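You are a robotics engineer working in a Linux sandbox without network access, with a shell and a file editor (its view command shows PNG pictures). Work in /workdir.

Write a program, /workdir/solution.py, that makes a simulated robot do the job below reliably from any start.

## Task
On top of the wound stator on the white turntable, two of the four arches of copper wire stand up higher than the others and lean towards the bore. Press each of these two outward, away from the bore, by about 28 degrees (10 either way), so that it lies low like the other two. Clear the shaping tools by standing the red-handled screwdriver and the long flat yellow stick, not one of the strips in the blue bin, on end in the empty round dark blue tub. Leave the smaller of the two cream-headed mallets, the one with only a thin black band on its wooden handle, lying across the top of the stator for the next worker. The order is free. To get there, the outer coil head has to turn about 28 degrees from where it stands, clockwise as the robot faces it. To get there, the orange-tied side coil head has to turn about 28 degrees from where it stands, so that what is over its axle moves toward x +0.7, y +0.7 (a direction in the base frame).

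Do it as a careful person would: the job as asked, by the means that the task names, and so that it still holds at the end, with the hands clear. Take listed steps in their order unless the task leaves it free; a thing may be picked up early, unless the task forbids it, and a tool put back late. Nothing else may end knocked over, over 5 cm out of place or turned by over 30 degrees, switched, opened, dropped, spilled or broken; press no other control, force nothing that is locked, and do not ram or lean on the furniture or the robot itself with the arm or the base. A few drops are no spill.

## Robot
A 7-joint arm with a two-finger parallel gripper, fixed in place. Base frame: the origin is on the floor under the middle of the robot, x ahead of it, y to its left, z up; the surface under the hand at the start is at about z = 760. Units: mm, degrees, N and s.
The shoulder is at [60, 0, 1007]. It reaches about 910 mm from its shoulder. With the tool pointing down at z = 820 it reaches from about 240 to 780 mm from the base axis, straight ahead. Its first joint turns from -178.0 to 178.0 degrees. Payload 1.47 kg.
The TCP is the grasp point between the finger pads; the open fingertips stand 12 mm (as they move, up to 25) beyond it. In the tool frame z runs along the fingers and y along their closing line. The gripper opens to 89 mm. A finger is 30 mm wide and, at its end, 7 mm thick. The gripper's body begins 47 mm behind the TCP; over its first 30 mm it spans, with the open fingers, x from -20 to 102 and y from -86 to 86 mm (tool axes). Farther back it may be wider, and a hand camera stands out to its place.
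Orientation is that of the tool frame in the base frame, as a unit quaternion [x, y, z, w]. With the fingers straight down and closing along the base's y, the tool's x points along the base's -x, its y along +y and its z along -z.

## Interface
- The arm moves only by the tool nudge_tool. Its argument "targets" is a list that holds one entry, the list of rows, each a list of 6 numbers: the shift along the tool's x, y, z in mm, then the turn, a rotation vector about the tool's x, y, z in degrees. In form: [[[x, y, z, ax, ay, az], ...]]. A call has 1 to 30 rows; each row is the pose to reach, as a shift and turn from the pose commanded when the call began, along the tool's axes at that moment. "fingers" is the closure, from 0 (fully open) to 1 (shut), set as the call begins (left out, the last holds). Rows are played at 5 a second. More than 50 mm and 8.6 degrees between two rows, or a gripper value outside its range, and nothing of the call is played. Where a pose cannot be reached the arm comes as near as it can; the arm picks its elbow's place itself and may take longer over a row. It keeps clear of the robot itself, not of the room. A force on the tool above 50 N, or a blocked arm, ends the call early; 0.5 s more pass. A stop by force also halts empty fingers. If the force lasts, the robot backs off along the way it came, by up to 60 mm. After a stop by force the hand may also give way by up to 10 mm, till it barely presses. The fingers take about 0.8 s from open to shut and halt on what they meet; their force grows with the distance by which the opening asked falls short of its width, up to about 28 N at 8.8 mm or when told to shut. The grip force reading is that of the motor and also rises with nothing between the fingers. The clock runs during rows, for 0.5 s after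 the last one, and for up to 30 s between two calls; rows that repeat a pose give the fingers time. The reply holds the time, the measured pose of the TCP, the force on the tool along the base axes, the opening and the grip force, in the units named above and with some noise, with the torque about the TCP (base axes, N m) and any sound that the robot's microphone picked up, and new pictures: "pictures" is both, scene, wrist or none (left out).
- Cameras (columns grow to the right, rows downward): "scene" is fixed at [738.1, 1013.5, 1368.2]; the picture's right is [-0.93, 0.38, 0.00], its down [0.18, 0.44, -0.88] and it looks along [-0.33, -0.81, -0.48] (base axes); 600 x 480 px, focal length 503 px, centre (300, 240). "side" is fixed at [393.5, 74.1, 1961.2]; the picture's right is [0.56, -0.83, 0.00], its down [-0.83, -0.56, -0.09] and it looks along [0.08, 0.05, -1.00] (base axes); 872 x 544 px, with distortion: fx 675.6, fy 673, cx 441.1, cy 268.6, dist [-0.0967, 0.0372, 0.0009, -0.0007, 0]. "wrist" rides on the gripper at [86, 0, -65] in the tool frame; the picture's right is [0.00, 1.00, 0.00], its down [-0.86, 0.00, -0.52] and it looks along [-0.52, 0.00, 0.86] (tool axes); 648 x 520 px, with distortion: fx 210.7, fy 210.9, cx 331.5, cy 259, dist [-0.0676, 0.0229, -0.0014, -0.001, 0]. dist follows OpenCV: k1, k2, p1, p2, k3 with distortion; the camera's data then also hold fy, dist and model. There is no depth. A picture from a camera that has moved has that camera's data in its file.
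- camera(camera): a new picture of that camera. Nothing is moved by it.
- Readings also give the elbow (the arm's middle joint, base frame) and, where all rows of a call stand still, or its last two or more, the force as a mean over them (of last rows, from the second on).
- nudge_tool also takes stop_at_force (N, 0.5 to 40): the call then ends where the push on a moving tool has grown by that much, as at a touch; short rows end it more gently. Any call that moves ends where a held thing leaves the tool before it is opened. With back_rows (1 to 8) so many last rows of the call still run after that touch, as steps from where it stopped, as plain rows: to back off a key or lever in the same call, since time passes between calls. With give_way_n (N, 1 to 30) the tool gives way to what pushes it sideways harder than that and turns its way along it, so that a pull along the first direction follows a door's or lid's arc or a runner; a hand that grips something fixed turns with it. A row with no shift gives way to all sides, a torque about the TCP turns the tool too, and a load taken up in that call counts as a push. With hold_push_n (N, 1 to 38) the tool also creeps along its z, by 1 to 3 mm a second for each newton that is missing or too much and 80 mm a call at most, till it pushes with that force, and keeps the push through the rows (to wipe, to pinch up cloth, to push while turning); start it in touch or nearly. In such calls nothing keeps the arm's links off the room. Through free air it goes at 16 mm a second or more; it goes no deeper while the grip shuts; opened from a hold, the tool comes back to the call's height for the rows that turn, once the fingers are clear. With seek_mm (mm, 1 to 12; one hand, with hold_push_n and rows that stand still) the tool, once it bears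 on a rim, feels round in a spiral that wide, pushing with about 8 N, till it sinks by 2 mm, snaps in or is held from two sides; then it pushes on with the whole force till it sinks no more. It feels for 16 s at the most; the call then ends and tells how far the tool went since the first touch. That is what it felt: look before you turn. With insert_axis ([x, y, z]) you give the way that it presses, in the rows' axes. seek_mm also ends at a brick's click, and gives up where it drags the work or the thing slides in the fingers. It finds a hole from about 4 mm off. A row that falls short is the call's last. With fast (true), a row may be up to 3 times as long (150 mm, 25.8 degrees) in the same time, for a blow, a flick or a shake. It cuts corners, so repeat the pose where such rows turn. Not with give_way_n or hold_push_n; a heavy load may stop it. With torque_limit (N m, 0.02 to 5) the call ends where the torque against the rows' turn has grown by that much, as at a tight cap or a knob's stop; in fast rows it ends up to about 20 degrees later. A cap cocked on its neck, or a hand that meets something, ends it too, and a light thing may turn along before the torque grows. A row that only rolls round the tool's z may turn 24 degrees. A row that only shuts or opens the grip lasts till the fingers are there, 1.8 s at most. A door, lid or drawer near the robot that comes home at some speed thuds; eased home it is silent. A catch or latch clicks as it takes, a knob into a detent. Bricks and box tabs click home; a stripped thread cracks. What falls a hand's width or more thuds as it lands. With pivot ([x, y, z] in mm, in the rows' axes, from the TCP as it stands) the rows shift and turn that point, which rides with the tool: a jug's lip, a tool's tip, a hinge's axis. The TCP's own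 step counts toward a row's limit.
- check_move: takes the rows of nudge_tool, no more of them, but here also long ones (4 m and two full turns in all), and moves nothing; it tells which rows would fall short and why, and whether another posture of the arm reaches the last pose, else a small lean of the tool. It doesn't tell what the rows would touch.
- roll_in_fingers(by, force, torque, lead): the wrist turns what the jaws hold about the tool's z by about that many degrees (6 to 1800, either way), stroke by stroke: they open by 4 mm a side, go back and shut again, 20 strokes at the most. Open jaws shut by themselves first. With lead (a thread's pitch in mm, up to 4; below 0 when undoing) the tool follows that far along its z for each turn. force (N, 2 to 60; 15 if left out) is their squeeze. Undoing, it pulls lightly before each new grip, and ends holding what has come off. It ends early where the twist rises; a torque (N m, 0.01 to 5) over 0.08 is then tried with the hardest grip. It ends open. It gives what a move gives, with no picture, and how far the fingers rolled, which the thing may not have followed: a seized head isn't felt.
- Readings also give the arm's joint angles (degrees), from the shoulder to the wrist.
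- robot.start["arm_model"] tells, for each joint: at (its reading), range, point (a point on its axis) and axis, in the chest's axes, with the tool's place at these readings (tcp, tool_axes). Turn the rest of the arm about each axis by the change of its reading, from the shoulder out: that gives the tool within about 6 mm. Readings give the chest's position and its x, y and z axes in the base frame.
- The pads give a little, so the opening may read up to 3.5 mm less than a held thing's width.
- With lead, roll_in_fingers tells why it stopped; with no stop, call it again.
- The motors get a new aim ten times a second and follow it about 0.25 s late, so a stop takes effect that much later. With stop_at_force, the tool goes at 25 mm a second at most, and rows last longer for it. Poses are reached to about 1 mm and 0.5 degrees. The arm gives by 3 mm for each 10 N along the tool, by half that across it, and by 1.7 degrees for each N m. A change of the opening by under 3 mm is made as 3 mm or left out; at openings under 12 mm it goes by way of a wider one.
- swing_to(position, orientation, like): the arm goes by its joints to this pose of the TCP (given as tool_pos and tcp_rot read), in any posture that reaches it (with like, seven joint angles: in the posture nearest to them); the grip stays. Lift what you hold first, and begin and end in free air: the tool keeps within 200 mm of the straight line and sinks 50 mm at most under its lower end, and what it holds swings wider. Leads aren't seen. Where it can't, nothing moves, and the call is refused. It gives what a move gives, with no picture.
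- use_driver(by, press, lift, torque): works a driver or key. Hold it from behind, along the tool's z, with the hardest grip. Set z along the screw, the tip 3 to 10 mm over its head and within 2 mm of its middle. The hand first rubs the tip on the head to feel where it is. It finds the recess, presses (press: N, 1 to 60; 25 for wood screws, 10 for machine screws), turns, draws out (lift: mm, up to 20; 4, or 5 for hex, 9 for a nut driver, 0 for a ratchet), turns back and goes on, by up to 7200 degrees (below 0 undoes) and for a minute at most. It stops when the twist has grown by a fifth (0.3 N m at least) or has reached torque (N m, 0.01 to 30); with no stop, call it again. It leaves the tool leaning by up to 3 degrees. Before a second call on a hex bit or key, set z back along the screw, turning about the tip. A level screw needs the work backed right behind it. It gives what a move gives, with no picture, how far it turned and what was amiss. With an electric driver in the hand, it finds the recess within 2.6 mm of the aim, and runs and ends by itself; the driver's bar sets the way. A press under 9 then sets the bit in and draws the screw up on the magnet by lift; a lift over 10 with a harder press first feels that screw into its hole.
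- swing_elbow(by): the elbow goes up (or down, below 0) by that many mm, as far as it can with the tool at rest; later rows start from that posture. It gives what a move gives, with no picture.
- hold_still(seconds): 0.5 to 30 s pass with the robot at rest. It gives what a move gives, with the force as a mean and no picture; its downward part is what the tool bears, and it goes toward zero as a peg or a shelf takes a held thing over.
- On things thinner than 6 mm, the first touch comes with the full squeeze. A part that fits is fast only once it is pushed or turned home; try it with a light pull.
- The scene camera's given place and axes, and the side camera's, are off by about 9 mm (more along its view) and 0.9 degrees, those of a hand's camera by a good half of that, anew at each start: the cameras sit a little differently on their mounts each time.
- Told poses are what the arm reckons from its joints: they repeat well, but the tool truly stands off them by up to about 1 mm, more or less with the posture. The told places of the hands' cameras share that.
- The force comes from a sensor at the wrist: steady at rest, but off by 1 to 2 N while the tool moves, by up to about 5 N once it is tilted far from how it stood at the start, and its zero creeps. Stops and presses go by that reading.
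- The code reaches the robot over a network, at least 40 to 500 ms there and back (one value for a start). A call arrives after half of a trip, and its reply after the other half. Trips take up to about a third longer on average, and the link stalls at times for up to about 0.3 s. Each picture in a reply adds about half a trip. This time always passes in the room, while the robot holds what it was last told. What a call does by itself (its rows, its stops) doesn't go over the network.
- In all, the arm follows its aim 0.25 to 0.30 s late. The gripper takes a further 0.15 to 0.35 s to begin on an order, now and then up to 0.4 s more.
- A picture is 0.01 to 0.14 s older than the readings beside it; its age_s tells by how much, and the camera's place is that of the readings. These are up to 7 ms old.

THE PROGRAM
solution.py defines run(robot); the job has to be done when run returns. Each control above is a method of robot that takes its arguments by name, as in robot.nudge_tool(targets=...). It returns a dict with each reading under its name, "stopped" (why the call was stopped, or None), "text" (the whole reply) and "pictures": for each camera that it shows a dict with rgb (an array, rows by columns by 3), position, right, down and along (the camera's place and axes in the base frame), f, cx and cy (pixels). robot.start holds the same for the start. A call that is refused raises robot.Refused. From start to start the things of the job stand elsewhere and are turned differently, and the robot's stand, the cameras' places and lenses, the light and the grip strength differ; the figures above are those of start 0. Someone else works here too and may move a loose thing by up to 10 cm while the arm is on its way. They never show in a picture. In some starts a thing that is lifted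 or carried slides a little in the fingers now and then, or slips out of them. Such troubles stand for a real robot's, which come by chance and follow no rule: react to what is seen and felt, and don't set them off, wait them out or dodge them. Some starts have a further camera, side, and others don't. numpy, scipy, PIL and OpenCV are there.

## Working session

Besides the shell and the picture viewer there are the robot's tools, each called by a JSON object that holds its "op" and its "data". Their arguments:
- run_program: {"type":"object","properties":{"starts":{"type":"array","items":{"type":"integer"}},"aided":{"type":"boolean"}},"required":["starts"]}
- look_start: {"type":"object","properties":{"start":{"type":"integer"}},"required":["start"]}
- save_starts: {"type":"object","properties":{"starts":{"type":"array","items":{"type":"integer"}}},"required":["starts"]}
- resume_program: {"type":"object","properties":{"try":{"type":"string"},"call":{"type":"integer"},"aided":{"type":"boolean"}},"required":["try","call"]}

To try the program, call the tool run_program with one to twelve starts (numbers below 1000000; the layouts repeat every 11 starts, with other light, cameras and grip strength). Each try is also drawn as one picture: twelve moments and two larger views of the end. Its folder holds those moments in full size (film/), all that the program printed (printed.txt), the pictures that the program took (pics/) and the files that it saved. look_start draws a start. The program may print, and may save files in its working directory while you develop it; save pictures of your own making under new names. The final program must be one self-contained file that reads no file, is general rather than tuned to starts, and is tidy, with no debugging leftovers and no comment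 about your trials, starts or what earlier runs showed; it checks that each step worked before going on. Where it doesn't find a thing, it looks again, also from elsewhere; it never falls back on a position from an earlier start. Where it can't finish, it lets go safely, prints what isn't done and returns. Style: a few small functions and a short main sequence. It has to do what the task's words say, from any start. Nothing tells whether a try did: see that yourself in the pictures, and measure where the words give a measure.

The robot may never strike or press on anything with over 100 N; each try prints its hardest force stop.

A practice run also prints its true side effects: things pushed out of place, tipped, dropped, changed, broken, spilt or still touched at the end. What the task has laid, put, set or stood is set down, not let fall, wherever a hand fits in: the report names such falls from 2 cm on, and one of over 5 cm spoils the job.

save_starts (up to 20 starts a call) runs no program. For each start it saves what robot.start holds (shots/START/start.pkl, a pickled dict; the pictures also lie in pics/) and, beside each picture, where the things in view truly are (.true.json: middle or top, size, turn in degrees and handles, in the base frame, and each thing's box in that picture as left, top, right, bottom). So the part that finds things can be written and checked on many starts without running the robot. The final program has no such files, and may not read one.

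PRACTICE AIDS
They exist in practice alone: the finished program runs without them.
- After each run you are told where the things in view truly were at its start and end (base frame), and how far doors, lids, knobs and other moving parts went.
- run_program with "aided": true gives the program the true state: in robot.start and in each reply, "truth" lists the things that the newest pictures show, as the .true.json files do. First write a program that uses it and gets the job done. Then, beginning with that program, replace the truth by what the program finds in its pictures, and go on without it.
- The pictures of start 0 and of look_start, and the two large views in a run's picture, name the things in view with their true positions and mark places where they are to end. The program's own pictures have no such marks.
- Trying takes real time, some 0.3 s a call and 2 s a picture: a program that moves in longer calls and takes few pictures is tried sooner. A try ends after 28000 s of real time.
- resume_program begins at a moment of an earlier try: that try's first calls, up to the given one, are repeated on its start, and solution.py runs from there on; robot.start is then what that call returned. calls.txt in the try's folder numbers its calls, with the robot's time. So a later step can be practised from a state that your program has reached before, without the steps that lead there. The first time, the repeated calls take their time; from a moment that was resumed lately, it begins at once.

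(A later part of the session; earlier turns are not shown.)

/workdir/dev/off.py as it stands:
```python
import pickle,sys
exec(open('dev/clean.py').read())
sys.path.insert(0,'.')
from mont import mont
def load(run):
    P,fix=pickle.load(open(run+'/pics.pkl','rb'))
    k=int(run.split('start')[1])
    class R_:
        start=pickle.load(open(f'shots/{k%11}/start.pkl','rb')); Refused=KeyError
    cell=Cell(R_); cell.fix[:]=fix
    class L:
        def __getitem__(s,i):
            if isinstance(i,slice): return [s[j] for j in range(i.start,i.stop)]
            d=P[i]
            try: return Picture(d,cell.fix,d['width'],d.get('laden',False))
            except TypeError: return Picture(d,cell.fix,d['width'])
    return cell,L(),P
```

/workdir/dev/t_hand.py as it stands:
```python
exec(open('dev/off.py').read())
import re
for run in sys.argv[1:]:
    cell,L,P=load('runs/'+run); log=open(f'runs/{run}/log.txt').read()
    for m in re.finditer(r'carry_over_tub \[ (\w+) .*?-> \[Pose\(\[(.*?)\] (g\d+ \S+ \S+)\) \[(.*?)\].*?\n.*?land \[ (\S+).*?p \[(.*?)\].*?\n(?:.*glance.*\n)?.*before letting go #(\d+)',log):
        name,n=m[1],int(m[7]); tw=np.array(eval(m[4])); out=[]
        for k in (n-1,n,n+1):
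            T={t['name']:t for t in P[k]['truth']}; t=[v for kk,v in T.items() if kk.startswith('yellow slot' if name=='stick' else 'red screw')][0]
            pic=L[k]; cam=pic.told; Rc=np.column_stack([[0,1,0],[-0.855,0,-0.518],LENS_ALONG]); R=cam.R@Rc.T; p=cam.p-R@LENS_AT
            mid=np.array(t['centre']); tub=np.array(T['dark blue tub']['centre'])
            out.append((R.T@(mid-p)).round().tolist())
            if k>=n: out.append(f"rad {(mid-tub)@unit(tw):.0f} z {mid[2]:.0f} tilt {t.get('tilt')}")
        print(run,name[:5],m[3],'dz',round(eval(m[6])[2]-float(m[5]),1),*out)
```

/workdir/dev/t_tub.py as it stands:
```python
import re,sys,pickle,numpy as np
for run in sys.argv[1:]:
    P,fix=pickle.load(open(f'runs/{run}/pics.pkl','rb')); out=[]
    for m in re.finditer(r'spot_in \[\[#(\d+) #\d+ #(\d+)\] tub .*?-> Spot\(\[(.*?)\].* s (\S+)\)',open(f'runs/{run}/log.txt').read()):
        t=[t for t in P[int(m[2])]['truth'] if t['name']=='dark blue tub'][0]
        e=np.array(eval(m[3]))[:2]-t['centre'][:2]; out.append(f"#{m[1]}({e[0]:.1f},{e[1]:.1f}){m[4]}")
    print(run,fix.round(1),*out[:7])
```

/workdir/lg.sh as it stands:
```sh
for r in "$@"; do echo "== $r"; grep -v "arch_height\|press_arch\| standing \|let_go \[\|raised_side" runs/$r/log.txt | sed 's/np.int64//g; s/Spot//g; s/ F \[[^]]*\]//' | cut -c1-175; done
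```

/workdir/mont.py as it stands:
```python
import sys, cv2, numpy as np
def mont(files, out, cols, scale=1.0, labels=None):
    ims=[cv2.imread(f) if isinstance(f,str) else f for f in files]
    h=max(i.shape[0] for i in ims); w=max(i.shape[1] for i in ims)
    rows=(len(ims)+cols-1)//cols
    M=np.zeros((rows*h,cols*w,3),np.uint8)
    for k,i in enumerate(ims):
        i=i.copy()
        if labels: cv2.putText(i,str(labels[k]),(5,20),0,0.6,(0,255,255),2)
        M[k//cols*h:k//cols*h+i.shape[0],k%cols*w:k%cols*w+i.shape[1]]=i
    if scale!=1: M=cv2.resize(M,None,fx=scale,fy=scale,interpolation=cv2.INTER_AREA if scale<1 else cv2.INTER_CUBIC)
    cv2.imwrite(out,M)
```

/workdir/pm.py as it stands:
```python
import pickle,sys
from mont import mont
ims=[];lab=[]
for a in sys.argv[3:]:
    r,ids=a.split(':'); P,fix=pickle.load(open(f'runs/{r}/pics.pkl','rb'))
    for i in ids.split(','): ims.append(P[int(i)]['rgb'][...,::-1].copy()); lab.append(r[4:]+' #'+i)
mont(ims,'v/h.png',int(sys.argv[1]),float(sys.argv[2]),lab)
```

```bash
cd /workdir; python dev/t_hand.py 024_start12 024_start16 024_start18 024_start19 024_start21 024_start22 024_start25 024_start28; python dev/t_tub.py 024_start12 024_start16 024_start18 024_start19 024_start21 024_start22 024_start25 024_start28
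```

```text
024_start12 screw g84 az30 camz-1.0 dz 0.4 [33.0, -0.0, 26.0] [32.0, 0.0, 26.0] rad 23 z 842 tilt 93 [32.0, 1.0, 29.0] rad 26 z 841 tilt 90
024_start12 stick g101 az-15 camz1.0 dz -2.8 [-41.0, -1.0, 16.0] [-36.0, -1.0, 17.0] rad 40 z 836 tilt 95 [-36.0, 0.0, 14.0] rad 43 z 836 tilt 96
024_start16 screw g73 az-0 camz-1.0 dz -1.4 [29.0, 1.0, 32.0] [29.0, -1.0, 33.0] rad 21 z 841 tilt 90 [29.0, -1.0, 33.0] rad 21 z 841 tilt 90
024_start16 stick g103 az-15 camz1.0 dz -0.3 [-40.0, 0.0, 16.0] [-40.0, 1.0, 16.0] rad 41 z 836 tilt 97 [-40.0, 1.0, 15.0] rad 42 z 836 tilt 97
024_start18 screw g92 az-0 camz1.0 dz -1.3 [-33.0, 0.0, 18.0] [-32.0, 1.0, 19.0] rad 24 z 842 tilt 92 [-33.0, 1.0, 22.0] rad 24 z 841 tilt 90
024_start18 stick g82 az-0 camz-1.0 dz -3.6 [36.0, 0.0, 34.0] [34.0, -0.0, 38.0] rad 41 z 835 tilt 100 [34.0, -0.0, 37.0] rad 42 z 835 tilt 101
024_start19 screw g94 az-60 camz1.0 dz 0.1 [-33.0, -0.0, 18.0] [-33.0, -1.0, 17.0] rad 24 z 842 tilt 92 [-35.0, -1.0, 19.0] rad 24 z 841 tilt 90
024_start19 stick g102 az-60 camz1.0 dz 0.8 [-39.0, -1.0, 17.0] [-40.0, -1.0, 16.0] rad 41 z 836 tilt 97 [-40.0, -0.0, 15.0] rad 42 z 836 tilt 98
024_start21 screw g85 az30 camz-1.0 dz -1.2 [30.0, -0.0, 25.0] [30.0, 0.0, 25.0] rad 25 z 842 tilt 92 [31.0, 1.0, 29.0] rad 27 z 841 tilt 90
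024_start21 stick g102 az-15 camz1.0 dz -1.1 [-38.0, -0.0, 16.0] [-37.0, 0.0, 16.0] rad 40 z 836 tilt 96 [-37.0, 1.0, 14.0] rad 42 z 836 tilt 99
024_start22 screw g94 az-0 camz1.0 dz 0.5 [-33.0, -0.0, 18.0] [-34.0, -1.0, 17.0] rad 25 z 842 tilt 91 [-35.0, -1.0, 18.0] rad 25 z 841 tilt 90
024_start22 stick g84 az15 camz-1.0 dz 0.7 [38.0, 1.0, 35.0] [39.0, 1.0, 34.0] rad 38 z 836 tilt 97 [56.0, -5.0, 62.0] rad 11 z 816 tilt 136
024_start25 screw g85 az-0 camz1.0 dz -0.3 [-32.0, 0.0, 26.0] [-31.0, 0.0, 26.0] rad 24 z 842 tilt 94 [-32.0, 1.0, 31.0] rad 29 z 841 tilt 90
024_start25 stick g105 az-60 camz1.0 dz -2.6 [-40.0, -1.0, 16.0] [-39.0, -0.0, 19.0] rad 38 z 835 tilt 102 [-65.0, 0.0, 41.0] rad 11 z 815 tilt 136
024_start28 screw g82 az-15 camz-1.0 dz -1.0 [31.0, -0.0, 25.0] [31.0, -1.0, 26.0] rad 19 z 842 tilt 90 [32.0, 0.0, 25.0] rad 19 z 841 tilt 90
024_start28 stick g86 az15 camz-1.0 dz -0.8 [40.0, -0.0, 37.0] [39.0, -1.0, 36.0] rad 41 z 836 tilt 99 [41.0, -0.0, 35.0] rad 42 z 835 tilt 101
024_start12 [ 2.2  0.5 -5.4  0.3 -0.3  0.1] #12(0.7,-0.6)0.67 #22(0.7,-1.0)0.60 #25(0.6,-0.7)0.60 #35(0.2,-1.1)0.53
024_start16 [ 6.5  3.5 -4.8 -0.5 -0.2 -0.9] #12(1.1,-1.5)0.64 #22(1.4,-0.1)0.49 #25(1.4,0.1)0.50 #35(1.8,1.0)0.38
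024_start18 [ 3.6  6.4 -2.4 -0.  -0.1  0. ] #12(0.2,0.1)0.73 #22(0.4,0.5)0.66 #25(0.5,0.5)0.67 #34(0.4,0.5)0.67 #43(0.5,0.3)0.66 #53(0.6,0.5)0.57
024_start19 [ 0.4  1.1 -4.6  0.3  0.3 -0.3] #12(-0.7,-1.9)0.59 #22(0.1,-1.4)0.49 #25(-0.4,-1.5)0.52 #35(1.0,-1.2)0.43
024_start21 [  3.8  -1.9 -10.1  -0.1   0.3  -0.1] #12(0.9,0.1)0.59 #20(0.8,0.3)0.60 #30(1.0,0.0)0.59 #33(0.7,0.0)0.59 #43(0.7,0.3)0.57
024_start22 [ 2.9 -7.7 -6.2  0.5  0.   0.4] #12(-0.7,-0.3)0.70 #22(-0.4,0.3)0.64 #25(-0.7,-0.3)0.64 #32(-0.8,-0.1)0.65 #42(0.1,0.2)0.53
024_start25 [-0.7  4.7 15.1 -0.  -0.2 -0.1] #12(-0.3,-1.1)0.63 #22(-0.3,-0.9)0.65 #32(0.4,-0.9)0.51 #35(0.8,-0.8)0.52 #45(0.4,-0.5)0.38
024_start28 [ 1.7  5.  10.3  0.3 -0.4  0.6] #12(-0.7,-0.4)0.63 #22(-0.4,-0.9)0.60 #25(-0.5,-0.7)0.58 #35(0.3,-0.2)0.54
```

```bash
cd /workdir; cat dev/p1_arm2.py; cat dev/t_hand.py; cat dev/p9_log.py
```

```text
# ---------------------------------------------------------------- the arm

class Arm:
    """Moves in base coordinates, and keeps the newest readings."""

    def __init__(self, robot):
        self.robot = robot
        self.model = {key: np.array(value, float) for key, value in robot.start["arm_model"].items()}
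        self.chest = np.array(robot.start["chest position"], float)
        self.read(robot.start)

    def read(self, reply):
        self.reply = reply
        self.p = np.array(reply["tool_pos"], float)
        self.R = Rotation.from_quat(reply["tcp_rot"]).as_matrix()
        self.joints = np.array(reply["joint angles"], float)
        self.width = reply["gripper_width"]
        return bool(reply["stopped"])

    def play(self, shifts, turns=0, **options):
        """Plays shifts and turns from the commanded pose; True if the call was stopped early."""
        rows = np.hstack([shifts @ self.R, (turns + np.zeros_like(shifts)) @ self.R])
        return self.read(self.robot.nudge_tool(targets=[rows.tolist()], **options))

    def slide(self, shift, step=15.0, twist=(0, 0, 0), **options):
        """Goes straight, by about `step` a row, and settles; True if stopped on the way."""
        count = int(np.clip(np.ceil(max(np.linalg.norm(shift) / step, np.linalg.norm(twist) / 6)), 1, 29))
        shares = np.minimum(np.arange(1, count + 2) / count, 1)
        return self.play(np.outer(shares, shift), np.outer(shares, twist), **options)

    def glide(self, pose):
        """Goes straight to a pose."""
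        if self.slide(pose.p - self.p, 25, Rotation.from_matrix(pose.R @ self.R.T).as_rotvec(degrees=True)):
            raise Trouble("the arm was stopped on its way")
        if np.linalg.norm(pose.p - self.p) > 15:
            raise Trouble("the arm falls short of a place")

    def touch(self, lowest, expected=np.inf, step=2.0):
        """Lowers the tool till it meets something; True if it does. An unexpected touch is felt for again."""
        for _ in range(3):
            if not self.slide(UP * (lowest - self.p[2]), step, stop_at_force=3.0):
                return False
            if abs(self.p[2] - expected) < 2.5:
                break
            expected = self.p[2]
        return True

    def land(self, z, slack):
        """Lowers the tool onto a support that is due at height z."""
        if self.touch(z + slack + 3, step=5.0):
            raise Trouble("something is in the way")
        if not self.touch(z - slack - 3, z, step=1.5):
            raise Trouble("no support is felt")

    def grip(self, width):
        self.play(np.zeros((5, 3)), fingers=float(np.clip(1 - width / OPENING, 0, 1)))

    def swing(self, pose, joints):
        """Goes to a pose by the joints; where that is refused, the arm finds its own posture on a straight line."""
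        try:
            reply = self.robot.swing_to(position=pose.p.tolist(), like=joints.tolist(),
                                        orientation=Rotation.from_matrix(pose.R).as_quat().tolist())
        except self.robot.Refused:
            return self.glide(pose)
        if self.read(reply):
            raise Trouble("the arm was stopped on its way")

    def chain(self, joints):
        """The tool's pose, and a point and the axis of each joint, at these joint angles."""
        model, R, t = self.model, np.eye(3), self.chest
        turns = Rotation.from_rotvec(model["axis"] * (joints - model["at"])[:, None], degrees=True).as_matrix()
        points, axes = [], []
        for point, axis, step in zip(model["point"], model["axis"], turns):
            points.append(R @ point + t)
            axes.append(R @ axis)
            R, t = R @ step, R @ (point - step @ point) + t
        return Pose(R @ model["tcp"] + t, R @ model["tool_axes"].T), np.array(points), np.array(axes)

    def solve(self, pose, seed):
        """Joint angles near `seed` for a pose, or None. With no orientation asked, the wrist stays as it is."""
        joints, free = np.array(seed, float), [0, 1, 3] if pose.R is None else [0, 1, 3, 4, 5, 6]
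        for _ in range(40):
            now, points, axes = self.chain(joints)
            twist = [] if pose.R is None else Rotation.from_matrix(pose.R @ now.R.T).as_rotvec()
            error = np.r_[(pose.p - now.p) / 300, twist]
            if np.linalg.norm(error) < 2e-3:
                return wrap(joints)
            J = np.hstack([np.cross(axes, now.p - points) / 300, axes]).T[:len(free), free]
            change = np.degrees(J.T @ np.linalg.solve(J @ J.T + 1e-3 * np.eye(len(free)), error))
            joints[free] += change * min(1, 25 / np.abs(change).max())
        return None

    def margin(self, joints):
        """How far the nearest joint is from its limit, or the elbow from folded or stretched."""
        if joints is None:
            return -np.inf
        low, high = self.model["range"].T
        return min((joints - low).min(), (high - joints).min(), 172 - joints[3], joints[3] - 20, joints[1] + 62)

    def posture(self, pose):
        """The most comfortable joint angles for a pose, with the elbow on top, or None."""
        base = bearing(pose.p - 250 * pose.R[:, 2])
        roll = wrap(base - bearing(pose.R[:, 0] + pose.R[:, 2] * pose.R[2, 0]))
        wrists = (0, 60), (70, 60), (-70, 60), (0, -40)
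        found = [self.solve(pose, [base, 0, 0, 100, side, bend, wrap(roll - side / 2)]) for side, bend in wrists]
        return max((joints for joints in found if self.margin(joints) > 5), default=None,
                   key=lambda joints: min(self.margin(joints), 30) - abs(joints[4]) / 10)


exec(open('dev/off.py').read())
import re
for run in sys.argv[1:]:
    cell,L,P=load('runs/'+run); log=open(f'runs/{run}/log.txt').read()
    for m in re.finditer(r'carry_over_tub \[ (\w+) .*?-> \[Pose\(\[(.*?)\] (g\d+ \S+ \S+)\) \[(.*?)\].*?\n.*?land \[ (\S+).*?p \[(.*?)\].*?\n(?:.*glance.*\n)?.*before letting go #(\d+)',log):
        name,n=m[1],int(m[7]); tw=np.array(eval(m[4])); out=[]
        for k in (n-1,n,n+1):
            T={t['name']:t for t in P[k]['truth']}; t=[v for kk,v in T.items() if kk.startswith('yellow slot' if name=='stick' else 'red screw')][0]
            pic=L[k]; cam=pic.told; Rc=np.column_stack([[0,1,0],[-0.855,0,-0.518],LENS_ALONG]); R=cam.R@Rc.T; p=cam.p-R@LENS_AT
            mid=np.array(t['centre']); tub=np.array(T['dark blue tub']['centre'])
            out.append((R.T@(mid-p)).round().tolist())
            if k>=n: out.append(f"rad {(mid-tub)@unit(tw):.0f} z {mid[2]:.0f} tilt {t.get('tilt')}")
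        print(run,name[:5],m[3],'dz',round(eval(m[6])[2]-float(m[5]),1),*out)


import pickle, time, sys as _sys
_A, _PICS, _TRUTH = [], [], {}
def _fmt(x):
    if isinstance(x, Spot): return f"Spot({x.p.round(1).tolist()} yaw {bearing(x.axis):.0f} sl {np.degrees(np.arcsin(x.axis[2])):.1f} s {x.score:.2f})"
    if isinstance(x, Shape): return x.name.split()[-1]
    if isinstance(x, Pose): return f"Pose({x.p.round().astype(int).tolist()} g{np.degrees(np.arccos(np.clip(-x.R[2,2],-1,1))):.0f} az{bearing(x.R[:,2]):.0f} camz{x.R[2,0]:.1f})"
    if isinstance(x, Grasp): return f"Grasp({x.key[1:]} {x.joints.round().astype(int).tolist()})"
    if isinstance(x, Stance): return f"foot{x.foot}"
    if isinstance(x, np.ndarray): return str(x.round(1).tolist()) if x.size < 8 else f"{x[0].round().tolist()}..{x[-1].round().tolist()}"
    if isinstance(x, (list, tuple)): return '[' + ' '.join(map(_fmt, x)) + ']'
    if isinstance(x, Picture): return f"#{x.number}"
    if isinstance(x, (Cell, Arm)): return ''
    if isinstance(x, float): return f"{x:.1f}"
    return str(x)
def _log(*x):
    r = _A[0].reply if _A else {}
    with open('log.txt', 'a') as f: print(r.get('t'), *x, file=f)
def _state():
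    r = _A[0].reply; return f"| p {r['tool_pos']} F {r['ft_force']} w {r['gripper_width']}"
def _wrap(owner, name, state=False):
    f = owner[name] if isinstance(owner, dict) else getattr(owner, name)
    def g(*a, **k):
        try: out = f(*a, **k)
        except Exception as e:
            _log('!!', name, _fmt(a), repr(e), _state(), '' if isinstance(e, Trouble) else __import__('traceback').format_exc()); raise
        _log(name, _fmt(a), '->', _fmt(out), _state() if state else ''); return out
    owner.__setitem__(name, g) if isinstance(owner, dict) else setattr(owner, name, g)
_read = Arm.read
def _guard(self, reply):
    if not _A: _A.append(self)
    out = _read(self, reply)
    if reply['t'] > 1300: raise KeyboardInterrupt('watchdog')
    if out: _log('  stop:', str(reply['stopped'])[:60], _state()) if 'touch' not in _sys._getframe(3).f_code.co_name else None
    for t in reply.get('truth') or []: _TRUTH[t['name']] = t
    return out
Arm.read = _guard
_pinit = Picture.__init__
def _pic(self, data, fix, opening, laden=False):
    _pinit(self, data, fix, opening, laden); self.number = len(_PICS); _PICS.append(dict(data, width=opening, laden=laden, truth=list(_TRUTH.values())))
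Picture.__init__ = _pic
_swing = Arm.swing
def _sw(self, pose, joints):
    try: _swing(self, pose, joints)
    except Exception as e: _log('!! swing', _fmt(pose), _fmt(joints), 'from', _fmt(self.joints), repr(e)); raise
    if np.abs(self.joints - joints).max() > 20: _log('  swing off', _fmt(joints), _fmt(self.joints))
Arm.swing = _sw
_glide = Arm.glide
def _gl(self, pose):
    _glide(self, pose)
    if _sys._getframe(1).f_code.co_name == 'swing': _log('  refused swing, glided', _fmt(pose), _fmt(self.joints))
Arm.glide = _gl
_fit = fit
def fit(pictures, shape, spot):
    out = _fit(pictures, shape, spot)
    if len(pictures) == 1: _log('  glance', _fmt(pictures), _fmt(out), 'off', round(float(spread(out.p - spot.p)), 1))
    return out
for _n in ('spot_in', 'raised_side', 'plan_standing', 'lying_pose', 'mallet_on_stator', 'tools_in_tub', 'standing'): _wrap(globals(), _n)
for _n in ('arch_height', 'press_arch', 'pick_up', 'carry_over_tub', 'let_go', 'put_down', 'turn_round', 'stand_tool', 'lay_mallet', 'press_coil_heads'): _wrap(globals(), _n, True)
_wrap(Arm, 'land', True)
_letgo = let_go
def let_go(cell):
    if len(cell.load):
        pic = cell.snap()
        _log('  before letting go', _fmt(pic), _fmt(cell.arm.joints), 'room', round(cell.room(placed(hand_balls(cell.arm.width + 22), cell.arm))))
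    _letgo(cell)
    _log('  after letting go', _fmt(cell.snap()))
_run = run
def run(robot):
    try: _run(robot)
    finally:
        _log('cpu', round(time.process_time()), 'fix', _FIX[0].round(1)); pickle.dump((_PICS, _FIX[0]), open('pics.pkl', 'wb'))
_FIX = []
_cinit = Cell.__init__
def _ci(self, robot): _cinit(self, robot); _FIX.append(self.fix)
Cell.__init__ = _ci
```

```bash
cd /workdir; sh lg.sh 024_start22 | tail -32; echo; sh lg.sh 024_start25 | tail -50; grep -n "" runs/024_start22/calls.txt | tail -90 | cut -c1-200 | head -60
```

```text
276.7 spot_in [[#32 #33 #34] tub [461.3, 309.7, 845.0] 130] -> ([461.2, 309.9, 845.0] yaw 0 sl 0.0 s 0.65) 
276.7 tools_in_tub [] -> [screwdriver] 
286.9 spot_in [[#35 #36 #37] stick [534.7, 487.6, 768.2] 130] -> ([534.7, 487.4, 768.5] yaw 95 sl 5.9 s 0.95) 
286.9 plan_standing [ stick] -> [foot72.5 Grasp((-40, 1, np.float64(20.0)) [39, 41, 0, 93, 27, 38, -77])] 
295.7   glance [#38] ([535.1, 486.7, 768.5] yaw 95 sl 5.9 s 0.99) off 0.9
301.5 land [ 788.6 4] -> None | p [539.1, 439.0, 787.9] w 40.5
308.4 pick_up [ stick Grasp((-40, 1, np.float64(20.0)) [39, 41, 0, 93, 27, 38, -77])] -> Pose([539, 439, 790] g20 az95 camz0.3) | p [539.4, 438.6, 854.4] w 18.7
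312.9   glance [#39] ([460.9, 309.9, 845.0] yaw 0 sl 0.0 s 0.75) off 0.3
318.7 carry_over_tub [ stick foot72.5 Pose([539, 439, 790] g20 az95 camz0.3)] -> [Pose([388, 290, 878] g84 az15 camz-1.0) [-1.0, -0.3, 0.0]] | p [397.7, 292.9, 987.8] w 18.7
326.7 land [ 878.2 12] -> None | p [397.5, 293.0, 878.9] w 18.7
334.5   before letting go #40 [58.7, 5.6, 5.9, 160.6, -128.4, 75.5, -11.2] room 20
339.9   after letting go #41
356.0 spot_in [[#42 #43 #44] tub [461.2, 309.9, 845.0] 130] -> ([455.1, 301.2, 845.0] yaw 0 sl 0.0 s 0.53) 
356.0 tools_in_tub [] -> [screwdriver stick] 
356.0 stand_tool [ stick] -> None | p [476.4, 266.6, 1059.8] w 88.4
364.8 spot_in [[#45 #46 #47] stator [518.1, 97.2, 968.0] 130] -> ([521.0, 98.2, 968.0] yaw 0 sl 0.0 s 0.79) 
364.8 spot_in [[#45 #46 #47] mallet [521.0, 98.2, 968.0] 60] -> ([510.5, 40.9, 954.4] yaw 34 sl -36.1 s 0.18) 
364.8 mallet_on_stator [] -> False 
379.6 spot_in [[#48 #49 #50] mallet [569.0, -103.0, 778.0] 130] -> ([567.6, -104.7, 778.2] yaw -155 sl -5.2 s 0.85) 
390.1   glance [#51] ([570.5, -104.5, 778.2] yaw -154 sl -5.2 s 0.82) off 2.9
395.9 land [ 785.0 4] -> None | p [599.4, -90.3, 783.3] w 46.9
402.8 pick_up [ mallet Grasp((-35, 1, 0) [-9, 29, 0, 110, 0, 41, 145])] -> Pose([599, -91, 786] g0 az103 camz-0.0) | p [599.3, -89.7, 850.5] w 25.5
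402.8 lying_pose [ Pose([599, -91, 786] g0 az103 camz-0.0)] -> Pose([520, 108, 994] g3 az-88 camz0.1) 
408.6   glance [#52] ([522.3, 99.8, 968.0] yaw 0 sl 0.0 s 0.69) off 2.1
416.0 land [ 993.7 18] -> None | p [520.3, 108.5, 993.1] w 25.5
416.9   before letting go #53 [6.4, 0.2, 8.2, 112.3, -3.0, 68.2, 101.3] room -6
422.6   after letting go #54
437.3 spot_in [[#55 #56 #57] stator [521.0, 98.2, 968.0] 130] -> ([520.9, 98.4, 968.0] yaw 0 sl 0.0 s 0.70) 
437.3 spot_in [[#55 #56 #57] mallet [520.9, 98.4, 968.0] 60] -> ([521.3, 72.8, 986.1] yaw -85 sl -1.7 s 0.73) 
437.3 mallet_on_stator [] -> True 
437.3 lay_mallet [] -> None | p [525.8, 53.0, 1160.5] w 88.7
437.3 cpu 50 fix [ 2.9 -7.7 -6.2  0.5  0.   0.4]

206.8 !! stand_tool [ screwdriver] Trouble('the hand has no room to take the red screwdriver to the tub') | p [592.4, 67.3, 895.5] w 45.1 
211.7   after letting go #21
214.4 put_down [ None] -> None | p [592.0, 67.2, 1005.4] w 67.2
225.6 spot_in [[#22 #23 #24] tub [628.7, -50.1, 845.0] 130] -> ([628.7, -49.9, 845.0] yaw 0 sl 0.0 s 0.65) 
225.6 tools_in_tub [] -> [] 
235.7 spot_in [[#25 #26 #27] screwdriver [592.3, 67.9, 774.6] 130] -> ([591.1, 67.7, 774.5] yaw 17 sl -5.3 s 0.93) 
235.7 plan_standing [ screwdriver] -> [foot-43 Grasp((68, 1, (-10)) [9, 46, 0, 79, -2, 65, -7])] 
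245.6   glance [#28] ([591.3, 67.8, 774.5] yaw 17 sl -5.3 s 0.88) off 0.2
251.0 land [ 787.2 4] -> None | p [658.6, 88.3, 787.3] w 28.3
258.6 pick_up [ screwdriver Grasp((68, 1, (-10)) [9, 46, 0, 79, -2, 65, -7])] -> Pose([658, 88, 790] g10 az-163 camz-0.2) | p [658.6, 88.1, 852.8] w 6.4
262.8   glance [#29] ([628.3, -48.5, 845.0] yaw 0 sl 0.0 s 0.76) off 1.4
278.1 carry_over_tub [ screwdriver foot-43 Pose([658, 88, 790] g10 az-163 camz-0.2)] -> [Pose([629, -50, 876] g85 az-0 camz1.0) [1.0, 0.0, 0.0]] | p [619.2, -49.1, 985.9] w 6.
286.6 land [ 875.5 12] -> None | p [619.5, -49.5, 875.2] w 6.4
294.4   before letting go #30 [-9.0, 48.0, 0.3, 133.5, -8.7, -86.9, -0.4] room 17
300.0   after letting go #31
321.9 spot_in [[#32 #33 #34] tub [628.7, -49.9, 845.0] 130] -> ([629.4, -49.9, 845.0] yaw 0 sl 0.0 s 0.51) 
321.9 tools_in_tub [] -> [screwdriver] 
321.9 stand_tool [ screwdriver] -> None | p [613.8, -93.1, 1060.3] w 88.8
333.5 spot_in [[#35 #36 #37] tub [629.4, -49.9, 845.0] 130] -> ([629.8, -49.8, 845.0] yaw 0 sl 0.0 s 0.52) 
333.5 tools_in_tub [] -> [screwdriver] 
345.9 spot_in [[#38 #39 #40] stick [793.5, 37.5, 767.0] 130] -> ([792.5, 37.4, 773.2] yaw 51 sl 6.5 s 0.93) 
345.9 plan_standing [ stick] -> [foot72.5 Grasp((-40, -1, np.float64(0.0)) [1, 63, 0, 50, 0, 67, 130])] 
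356.9   glance [#41] ([790.7, 35.4, 773.2] yaw 52 sl 6.5 s 0.39) off 2.7
362.7 land [ 785.0 4] -> None | p [767.5, 7.1, 784.2] w 40.0
369.5 pick_up [ stick Grasp((-40, -1, np.float64(0.0)) [1, 63, 0, 50, 0, 67, 130])] -> Pose([767, 7, 786] g0 az-155 camz0.0) | p [767.5, 6.6, 851.8] w 18.8
375.0   glance [#42] ([630.2, -48.1, 845.0] yaw 0 sl 0.0 s 0.57) off 1.8
384.9 carry_over_tub [ stick foot72.5 Pose([767, 7, 786] g0 az-155 camz0.0)] -> [Pose([595, 10, 870] g105 az-60 camz1.0) [-0.5, 0.9, 0.0]] | p [600.2, 1.0, 980.2] w 18.8
394.9 land [ 870.1 12] -> None | p [600.3, 0.8, 867.5] w 18.8
402.6   before letting go #43 [29.9, 47.1, -0.3, 112.7, -95.4, 103.5, 159.1] room 10
408.4   after letting go #44
426.2 spot_in [[#45 #46 #47] tub [629.8, -49.8, 845.0] 130] -> ([629.4, -49.5, 845.0] yaw 0 sl 0.0 s 0.38) 
426.2 tools_in_tub [] -> [screwdriver stick] 
426.2 stand_tool [ stick] -> None | p [614.7, -93.3, 1060.1] w 88.8
436.7 spot_in [[#48 #49 #50] stator [506.8, -228.0, 968.0] 130] -> ([508.1, -229.4, 968.0] yaw 0 sl 0.0 s 0.74) 
436.7 spot_in [[#48 #49 #50] mallet [508.1, -229.4, 968.0] 60] -> ([511.5, -179.4, 972.7] yaw -44 sl -29.8 s 0.23) 
436.7 mallet_on_stator [] -> False 
453.3 spot_in [[#51 #52 #53] mallet [405.0, -407.0, 778.0] 130] -> ([397.1, -405.2, 782.6] yaw 161 sl -6.1 s 0.84) 
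464.4   glance [#54] ([392.8, -404.1, 782.6] yaw 161 sl -6.1 s 0.74) off 4.4
470.1 land [ 787.6 4] -> None | p [429.4, -416.6, 786.1] w 47.3
476.9 pick_up [ mallet Grasp((-35, 1, -12) [-49, 26, 0, 118, 13, 26, 138])] -> Pose([430, -417, 788] g12 az-18 camz-0.2) | p [430.1, -416.1, 853.0] w 25.2
476.9 lying_pose [ Pose([430, -417, 788] g12 az-18 camz-0.2)] -> Pose([515, -222, 994] g9 az45 camz-0.2) 
482.6   glance [#55] ([507.6, -230.3, 968.0] yaw 0 sl 0.0 s 0.54) off 1.1
490.8 land [ 993.6 18] -> None | p [515.3, -222.8, 996.4] w 25.2
491.8   before letting go #56 [-34.5, 4.2, 5.0, 108.1, 9.2, 65.6, 102.6] room -3
497.3   after letting go #57
510.6 spot_in [[#58 #59 #60] stator [508.1, -229.4, 968.0] 130] -> ([508.4, -229.2, 968.0] yaw 0 sl 0.0 s 0.66) 
510.6 spot_in [[#58 #59 #60] mallet [508.4, -229.2, 968.0] 60] -> ([487.7, -247.3, 989.8] yaw -136 sl -4.9 s 0.70) 
510.6 mallet_on_stator [] -> True 
510.6 lay_mallet [] -> None | p [480.2, -265.7, 1159.9] w 88.8
510.6 cpu 49 fix [-0.7  4.7 15.1 -0.  -0.2 -0.1]
139:139 263.5 s nudge_tool
140:140 265.3 s nudge_tool
141:141 266.2 s nudge_tool
142:142 267.5 s nudge_tool
143:143 269.3 s swing_to
144:144 270.3 s nudge_tool
145:145 271.9 s swing_to
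146:146 272.9 s nudge_tool
147:147 274.9 s swing_to
148:148 276.7 s nudge_tool
149:149 280.3 s swing_to
150:150 282.0 s nudge_tool
151:151 283.5 s swing_to
152:152 284.5 s nudge_tool
153:153 285.9 s swing_to
154:154 286.9 s nudge_tool
155:155 292.2 s nudge_tool
156:156 294.8 s swing_to
157:157 295.7 s nudge_tool
158:158 299.1 s nudge_tool
159:159 301.5 s nudge_tool
160:160 302.7 s nudge_tool
161:161 305.0 s nudge_tool
162:162 306.6 s nudge_tool
163:163 308.4 s nudge_tool
164:164 310.2 s swing_to
165:165 311.9 s swing_to
166:166 312.9 s nudge_tool
167:167 315.2 s swing_to
168:168 316.9 s swing_to
169:169 318.7 s swing_to
170:170 323.5 s nudge_tool
171:171 326.7 s nudge_tool
172:172 327.9 s nudge_tool
173:173 330.2 s nudge_tool
174:174 331.4 s nudge_tool
175:175 333.5 s nudge_tool
176:176 334.5 s nudge_tool
177:177 336.8 s nudge_tool
178:178 338.9 s nudge_tool
179:179 339.9 s nudge_tool
180:180 342.2 s nudge_tool
181:181 344.9 s nudge_tool
182:182 346.7 s swing_to
183:183 348.5 s swing_to
184:184 350.2 s swing_to
185:185 351.1 s nudge_tool
186:186 352.8 s swing_to
187:187 353.7 s nudge_tool
188:188 355.0 s swing_to
189:189 356.0 s nudge_tool
190:190 359.1 s swing_to
191:191 360.1 s nudge_tool
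192:192 361.6 s swing_to
193:193 362.5 s nudge_tool
194:194 363.9 s swing_to
195:195 364.8 s nudge_tool
196:196 373.8 s swing_to
197:197 374.7 s nudge_tool
198:198 376.2 s swing_to
```

```bash
cd /workdir; python pm.py 3 0.9 024_start22:40,41,43 024_start25:43,44,46
```

```text
(no output)
```

View /workdir/v/h.png

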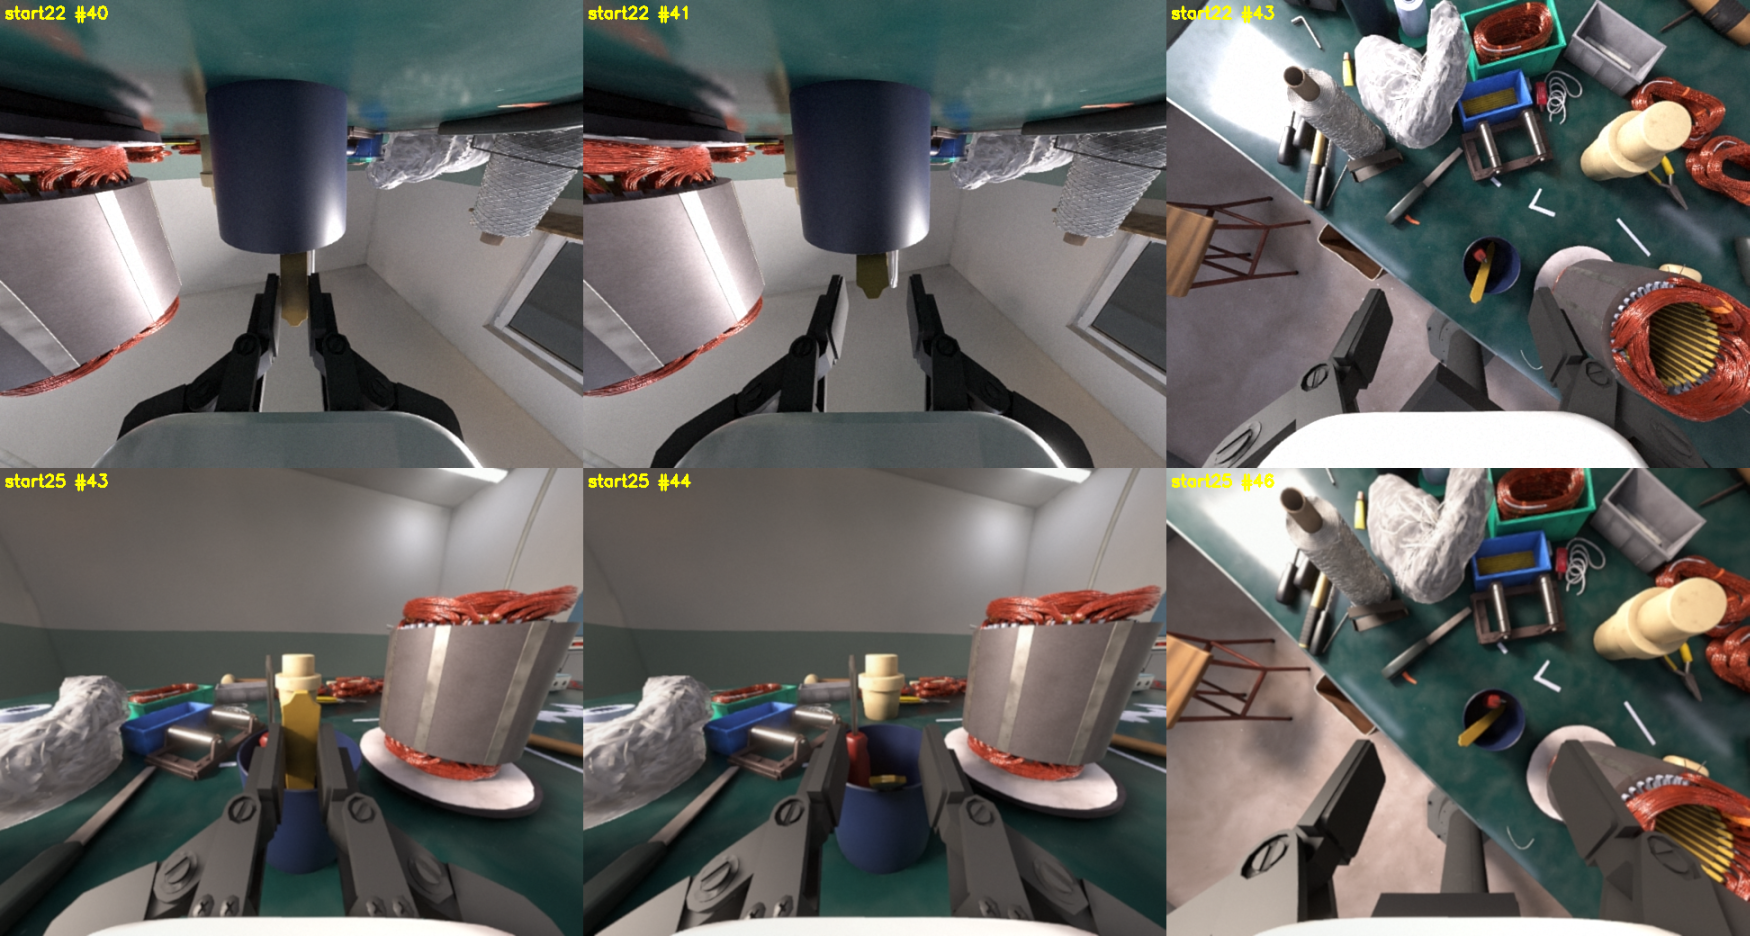

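```bash
cd /workdir; cp dev/p4_job.py dev/p4_job_v24.txt; cat dev/p0_head.py; grep -n "SCREWDRIVER\|STICK" dev/p2_eye.py; sed -n '/^Shape/,/^def /p' dev/p2_eye.py; cat sub.py
```

```text
"""Press the stator's two raised coil heads down, stand the shaping tools in the tub, lay the mallet on top.

Everything is found with the wrist camera. Lengths are in mm and angles in degrees, in the robot's base frame.
"""
import contextlib
import itertools
from collections import namedtuple

import cv2
import numpy as np
from scipy.optimize import least_squares, minimize
from scipy.spatial import KDTree
from scipy.spatial.transform import Rotation

UP = np.array([0.0, 0.0, 1.0])
FLAT = np.array([1.0, 1.0, 0.0])

OPENING = 89.0
FINGERTIP = 24.0
LENS_AT = np.array([86.0, 0.0, -65.0])
LENS_ALONG = np.array([-0.518, 0.0, 0.855])

BENCH = 760.0
TUB_FLOOR, TUB_RIM = BENCH + 4, BENCH + 85
TUB_RADIUS, TUB_MOUTH, TUB_TAPER = 49.5, 47.0, 6.5
COILS, LOW_CREST, HIGH_CREST = BENCH + 208, BENCH + 216, BENCH + 233

Pose = namedtuple("Pose", "p R")


class Trouble(Exception):
    """A step did not go as it should."""


# ---------------------------------------------------------------- geometry

def unit(v):
    return np.asarray(v, float) / np.linalg.norm(v)


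def heading(angle):
    angle = np.radians(angle)
    return np.stack([np.cos(angle), np.sin(angle), np.zeros_like(angle)], -1)


def bearing(v):
    return np.degrees(np.arctan2(v[..., 1], v[..., 0]))


def spread(v):
    """The horizontal length of vectors."""
    return np.hypot(v[..., 0], v[..., 1])


def wrap(angle):
    return (angle + 180) % 360 - 180


def turn(axis, angle):
    return Rotation.from_rotvec(np.asarray(axis) * angle, degrees=True).as_matrix()


def level(point, z):
    return np.array([point[0], point[1], z])


def raised(pose, by):
    return Pose(pose.p + UP * by, pose.R)


def tilted(toward, tilt):
    """Tool axes with the camera on the side `toward` and the fingers swung that way from straight down."""
    down = np.column_stack([toward, np.cross(-UP, toward), -UP])
    return turn(down[:, 1], tilt) @ down


def grid(centre, half, step):
    """A level square of points round a centre."""
    x, y = np.meshgrid(*[np.arange(-half, half + step / 2, step)] * 2)
    return centre + np.dstack([x, y, np.zeros_like(x)])


131:SCREWDRIVER = Shape("red screwdriver", BENCH + 12, 0.55, (-43, 112), (-35, 35), 11, (
134:STICK = Shape("yellow stick", BENCH + 7, 0.62, (-72.5, 72.5), (-55, 55), 8, (
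220:    ways = (1, -1) if shape in (SCREWDRIVER, STICK) else (1,)
Shape = namedtuple("Shape", "name height least ends coloured girth parts")
Spot = namedtuple("Spot", "p axis score")


def bar(outline, start=-np.inf, end=np.inf):
def sub(f,a,b,n=1):
    f='dev/'+{'0':'p0_head','1':'p1_arm2','2':'p2_eye','3':'p3_room','4':'p4_job','9':'p9_log'}[f]+'.py'
    s=open(f).read(); assert s.count(a)>=1,(f,a); open(f,'w').write(s.replace(a,b) if n==0 else s.replace(a,b,n))
def between(f,a,b,new):
    f='dev/'+{'0':'p0_head','1':'p1_arm2','2':'p2_eye','3':'p3_room','4':'p4_job','9':'p9_log'}[f]+'.py'
    s=open(f).read(); i=s.index(a); j=len(s) if b is None else s.index(b,i); open(f,'w').write(s[:i]+new+s[j:])
```

```bash
cd /workdir; cat dev/p3_room.py
```

```text
# ---------------------------------------------------------------- keeping clear

def hand_balls(opening):
    """Balls (x, y, z, radius) in tool axes that cover the camera, the gripper and the wrist."""
    balls = [(93, 0, -82, 21), (60, 0, -108, 12), (-43, 0, -100, 26), (0, 0, -180, 42), (0, 0, -230, 45)]
    for side in (-1, 1):
        balls += [(0, side * (opening / 2 + 2), -8, 14), (0, side * (40 + 0.4 * opening), -48, 13),
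                  (4, side * 26, -66, 27), (4, side * 26, -100, 29), (0, side * 12, -130, 40)]
    return np.array(balls, float)


def string(start, end, radius):
    """A row of balls, or of upright columns, between two points."""
    return np.column_stack([np.linspace(start, end, 12), np.full(12, radius)])


def placed(balls, pose):
    return np.column_stack([pose.p + balls[:, :3] @ pose.R.T, balls[:, 3]])


def gap(balls, columns):
    """The least distance from balls to upright columns (x, y, top, radius)."""
    away = balls[:, None, :3] - columns[:, :3]
    side, over = spread(away) - columns[:, 3], away[..., 2]
    distance = np.hypot(side.clip(0), over.clip(0)) + np.maximum(side, over).clip(None, 0)
    return (distance - balls[:, 3:]).min(initial=np.inf)


class Cell:
    """The arm, and what is known of the things round it."""

    def __init__(self, robot):
        self.arm = Arm(robot)
        self.fix = np.zeros(6)
        self.album = [Picture(robot.start["pictures"]["wrist"], self.fix, self.arm.width)]
        self.seen, self.known, self.tried, self.missed = {}, {}, [], []
        self.clutter, self.load = np.zeros((0, 4)), np.zeros((0, 4))
        self.taken_from = self.high_side = None

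    def snap(self):
        self.arm.play(np.zeros((1, 3)), pictures="wrist")
        return Picture(self.arm.reply["pictures"]["wrist"], self.fix, self.arm.width, len(self.load) > 0)

    def scan(self, pictures):
        """Notes as clutter what two stereo pairs see standing on the bench, and returns all their points."""
        clouds = [stereo(a, b) for a, b in itertools.combinations(pictures, 2)]
        cells, votes = np.unique(np.vstack([np.unique(cloud // 8, axis=0) for cloud in clouds]),
                                 axis=0, return_counts=True)
        cells = cells[votes > 1]
        company = KDTree(cells).query_ball_point(cells, 2.1, return_length=True)
        tops = np.insert(cells[company > 3] * 8 + 4, 3, 3, axis=1)
        tops = np.vstack([self.clutter, tops[(tops[:, 2] > BENCH + 20) & (spread(tops) < 1050)]])
        tops = tops[np.argsort(-tops[:, 2])]
        self.clutter = tops[np.unique(tops[:, :2], axis=0, return_index=True)[1]]
        for columns in self.known.values():
            self.forget(columns)
        return np.vstack(clouds)

    def forget(self, columns):
        """Drops the clutter that belongs to a thing which is known better."""
        apart = spread(self.clutter[:, None] - columns) - columns[:, 3]
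        self.clutter = self.clutter[(apart > 16).all(1)]

    def mark(self, shape, columns):
        self.known[shape] = np.array(columns, float)
        self.forget(self.known[shape])

    def room(self, balls):
        """The least distance from balls to the bench and to all that stands on it."""
        return gap(balls, np.vstack([[0, 0, BENCH - 6, 5000], self.clutter, *self.known.values()]))

    def room_at(self, joints, opening=None):
        """The room that the forearm, the hand and its load have in a posture."""
        pose, points, axes = self.arm.chain(joints)
        forearm = string(points[4], points[4] - 250 * axes[4], 58)[::3]
        hand = hand_balls(self.arm.width if opening is None else opening)
        return self.room(np.vstack([forearm, placed(np.vstack([hand, self.load]), pose)]))


def lifted(arm, joints, height):
    """The posture that has the tool straight above its place, as near to a height as it can come."""
    pose = arm.chain(joints)[0]
    tries = (arm.solve(raised(pose, rise), joints) for rise in np.arange(height - pose.p[2], 20, -50))
    return next((higher for higher in tries if arm.margin(higher) > 8 and np.abs(higher - joints).max() < 70), joints)


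def route(arm, first, last, height):
    """Postures by which the wrist turns evenly while the tool goes round the base, no lower than a height."""
    ends = np.array([arm.chain(joints)[0].p for joints in (first, last)])
    count = int(np.ceil(np.abs((last - first) / [60, 45, 60, 45, 45, 45, 120]).max()))
    stops = [first]
    for share in np.linspace(0, 1, count + 1)[1:-1]:
        reach, angle, z = (np.interp(share, (0, 1), pair) for pair in (spread(ends), bearing(ends), ends[:, 2]))
        seed = first + share * (last - first)
        tries = (arm.solve(Pose(level((reach + extra) * heading(angle), max(z, height)), None), seed)
                 for extra in (0, -50, 50, -100, 100, -150))
        stops.append(next((joints for joints in tries if arm.margin(joints) > 3), seed))
    return stops + [last]


def travel(cell, pose, goal=None):
    """Goes to a pose: straight up as far as needed to keep clear, across, and straight down."""
    arm, options = cell.arm, []
    goal = arm.posture(pose) if goal is None else goal
    if goal is None:
        raise Trouble("a place is out of reach")
    for height in BENCH + np.arange(0, 541, 60):
        stops = route(arm, lifted(arm, arm.joints, height), lifted(arm, goal, height), height)
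        passed = [joints for a, b in zip(stops, stops[1:]) for joints in np.linspace(a, b, 10)]
        options.append((min(map(cell.room_at, passed)), stops))
        if options[-1][0] > 20:
            break
    room, stops = max(options, key=lambda option: option[0])
    if room < 0:
        raise Trouble("there is no clear way")
    if stops[0] is not arm.joints:
        arm.slide(arm.chain(stops[0])[0].p - arm.chain(arm.joints)[0].p, 25)
    for a, b in zip(stops, stops[1:]):
        # The arm keeps to the posture asked with the wrist bent back only if it is led there in small steps.
        for joints in np.linspace(a, b, 5)[1:-1] if b[5] < 0 else ():
            arm.swing(arm.chain(joints)[0], joints)
        arm.swing(pose if b is goal else arm.chain(b)[0], b)
    if stops[-1] is not goal:
        arm.glide(pose)


# ---------------------------------------------------------------- looking

def view(cell, point, distance, yaw=0, tilt=31):
    """A picture with the camera aimed at a point; it stands farther off, or at a slant, where the arm needs that."""
    for slant, back in itertools.product((0, -10, 10, -20, 20, -30, 30), (0, 50, 100)):
        R = turn(heading(bearing(point) - 90), slant) @ tilted(heading(bearing(point) + yaw), tilt)
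        pose = Pose(point - R @ (LENS_AT + (distance + back) * LENS_ALONG), R)
        joints = cell.arm.posture(pose)
        if cell.arm.margin(joints) > 12 and cell.room_at(joints) > 25:
            travel(cell, pose, joints)
            return cell.snap()
    raise Trouble("a place cannot be looked at")


def survey(cell, bearings, distance):
    return [view(cell, level(500 * heading(angle), BENCH), distance, -0.4 * angle) for angle in bearings]


def close_views(cell, point, z):
    """Three pictures from above and round a point."""
    middle = level(point * min(1, 680 / spread(point)), BENCH)
    tilt = np.interp(spread(point), (330, 540), (8, 31))
    return [view(cell, middle + 55 * heading(bearing(middle) + angle), z - BENCH, 0, tilt) for angle in (180, 60, -60)]


def stator_views(cell, point):
    slants = (230, -90, 11), (200, 0, 11), (200, 90, 11), (200, 0, 51), (190, 0, 31)
    return [view(cell, level(point, COILS), *slant) for slant in slants]


def locate(cell, shape):
    """Finds a thing afresh from close by, and returns the pictures. Failing that, it surveys the bench anew."""
    shunned = []
    if not len(cell.load) and cell.arm.width < OPENING - 5:
        cell.arm.grip(OPENING)
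    for attempt in range(4):
        if attempt % 2:
            cell.album = survey(cell, (55, 20, -15, -50) if attempt == 1 else (-70, -35, 0, 35, 70), 480)
        if attempt or shape not in cell.seen:
            cell.seen[shape] = search(cell.album, shape, 300 * heading(0), 750, shunned, step=4.0)
        guess = cell.seen[shape].p
        pictures = close_views(cell, guess, 1260 if shape is STATOR else 1160)
        spot = spot_in(pictures, shape, guess, 130)
        if spot.score > shape.least and abs(spot.p[2] - shape.height) < 20:
            cell.seen[shape] = spot
            return pictures
        if attempt:
            shunned.append(guess)
    raise Trouble(f"the {shape.name} is not to be seen")


def still_there(cell, shape, picture, slack):
    """Whether a picture shows a thing where it was found, within a slack along and across its axis. Glare can hide
    it, so a poor picture is let pass where the thing was missed before and then found again in the same place."""
    before = cell.seen[shape]
    now = fit([picture], shape, before)
    if now.score < 0.22:
        cell.missed.append(before.p)
        return any(spread(place - before.p) < 8 for place in cell.missed[:-1])
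    off = np.abs((now.p - before.p) @ np.transpose([before.axis, np.cross(UP, before.axis)]))
    return (off < slack).all() and now.axis @ before.axis > 0.99
```

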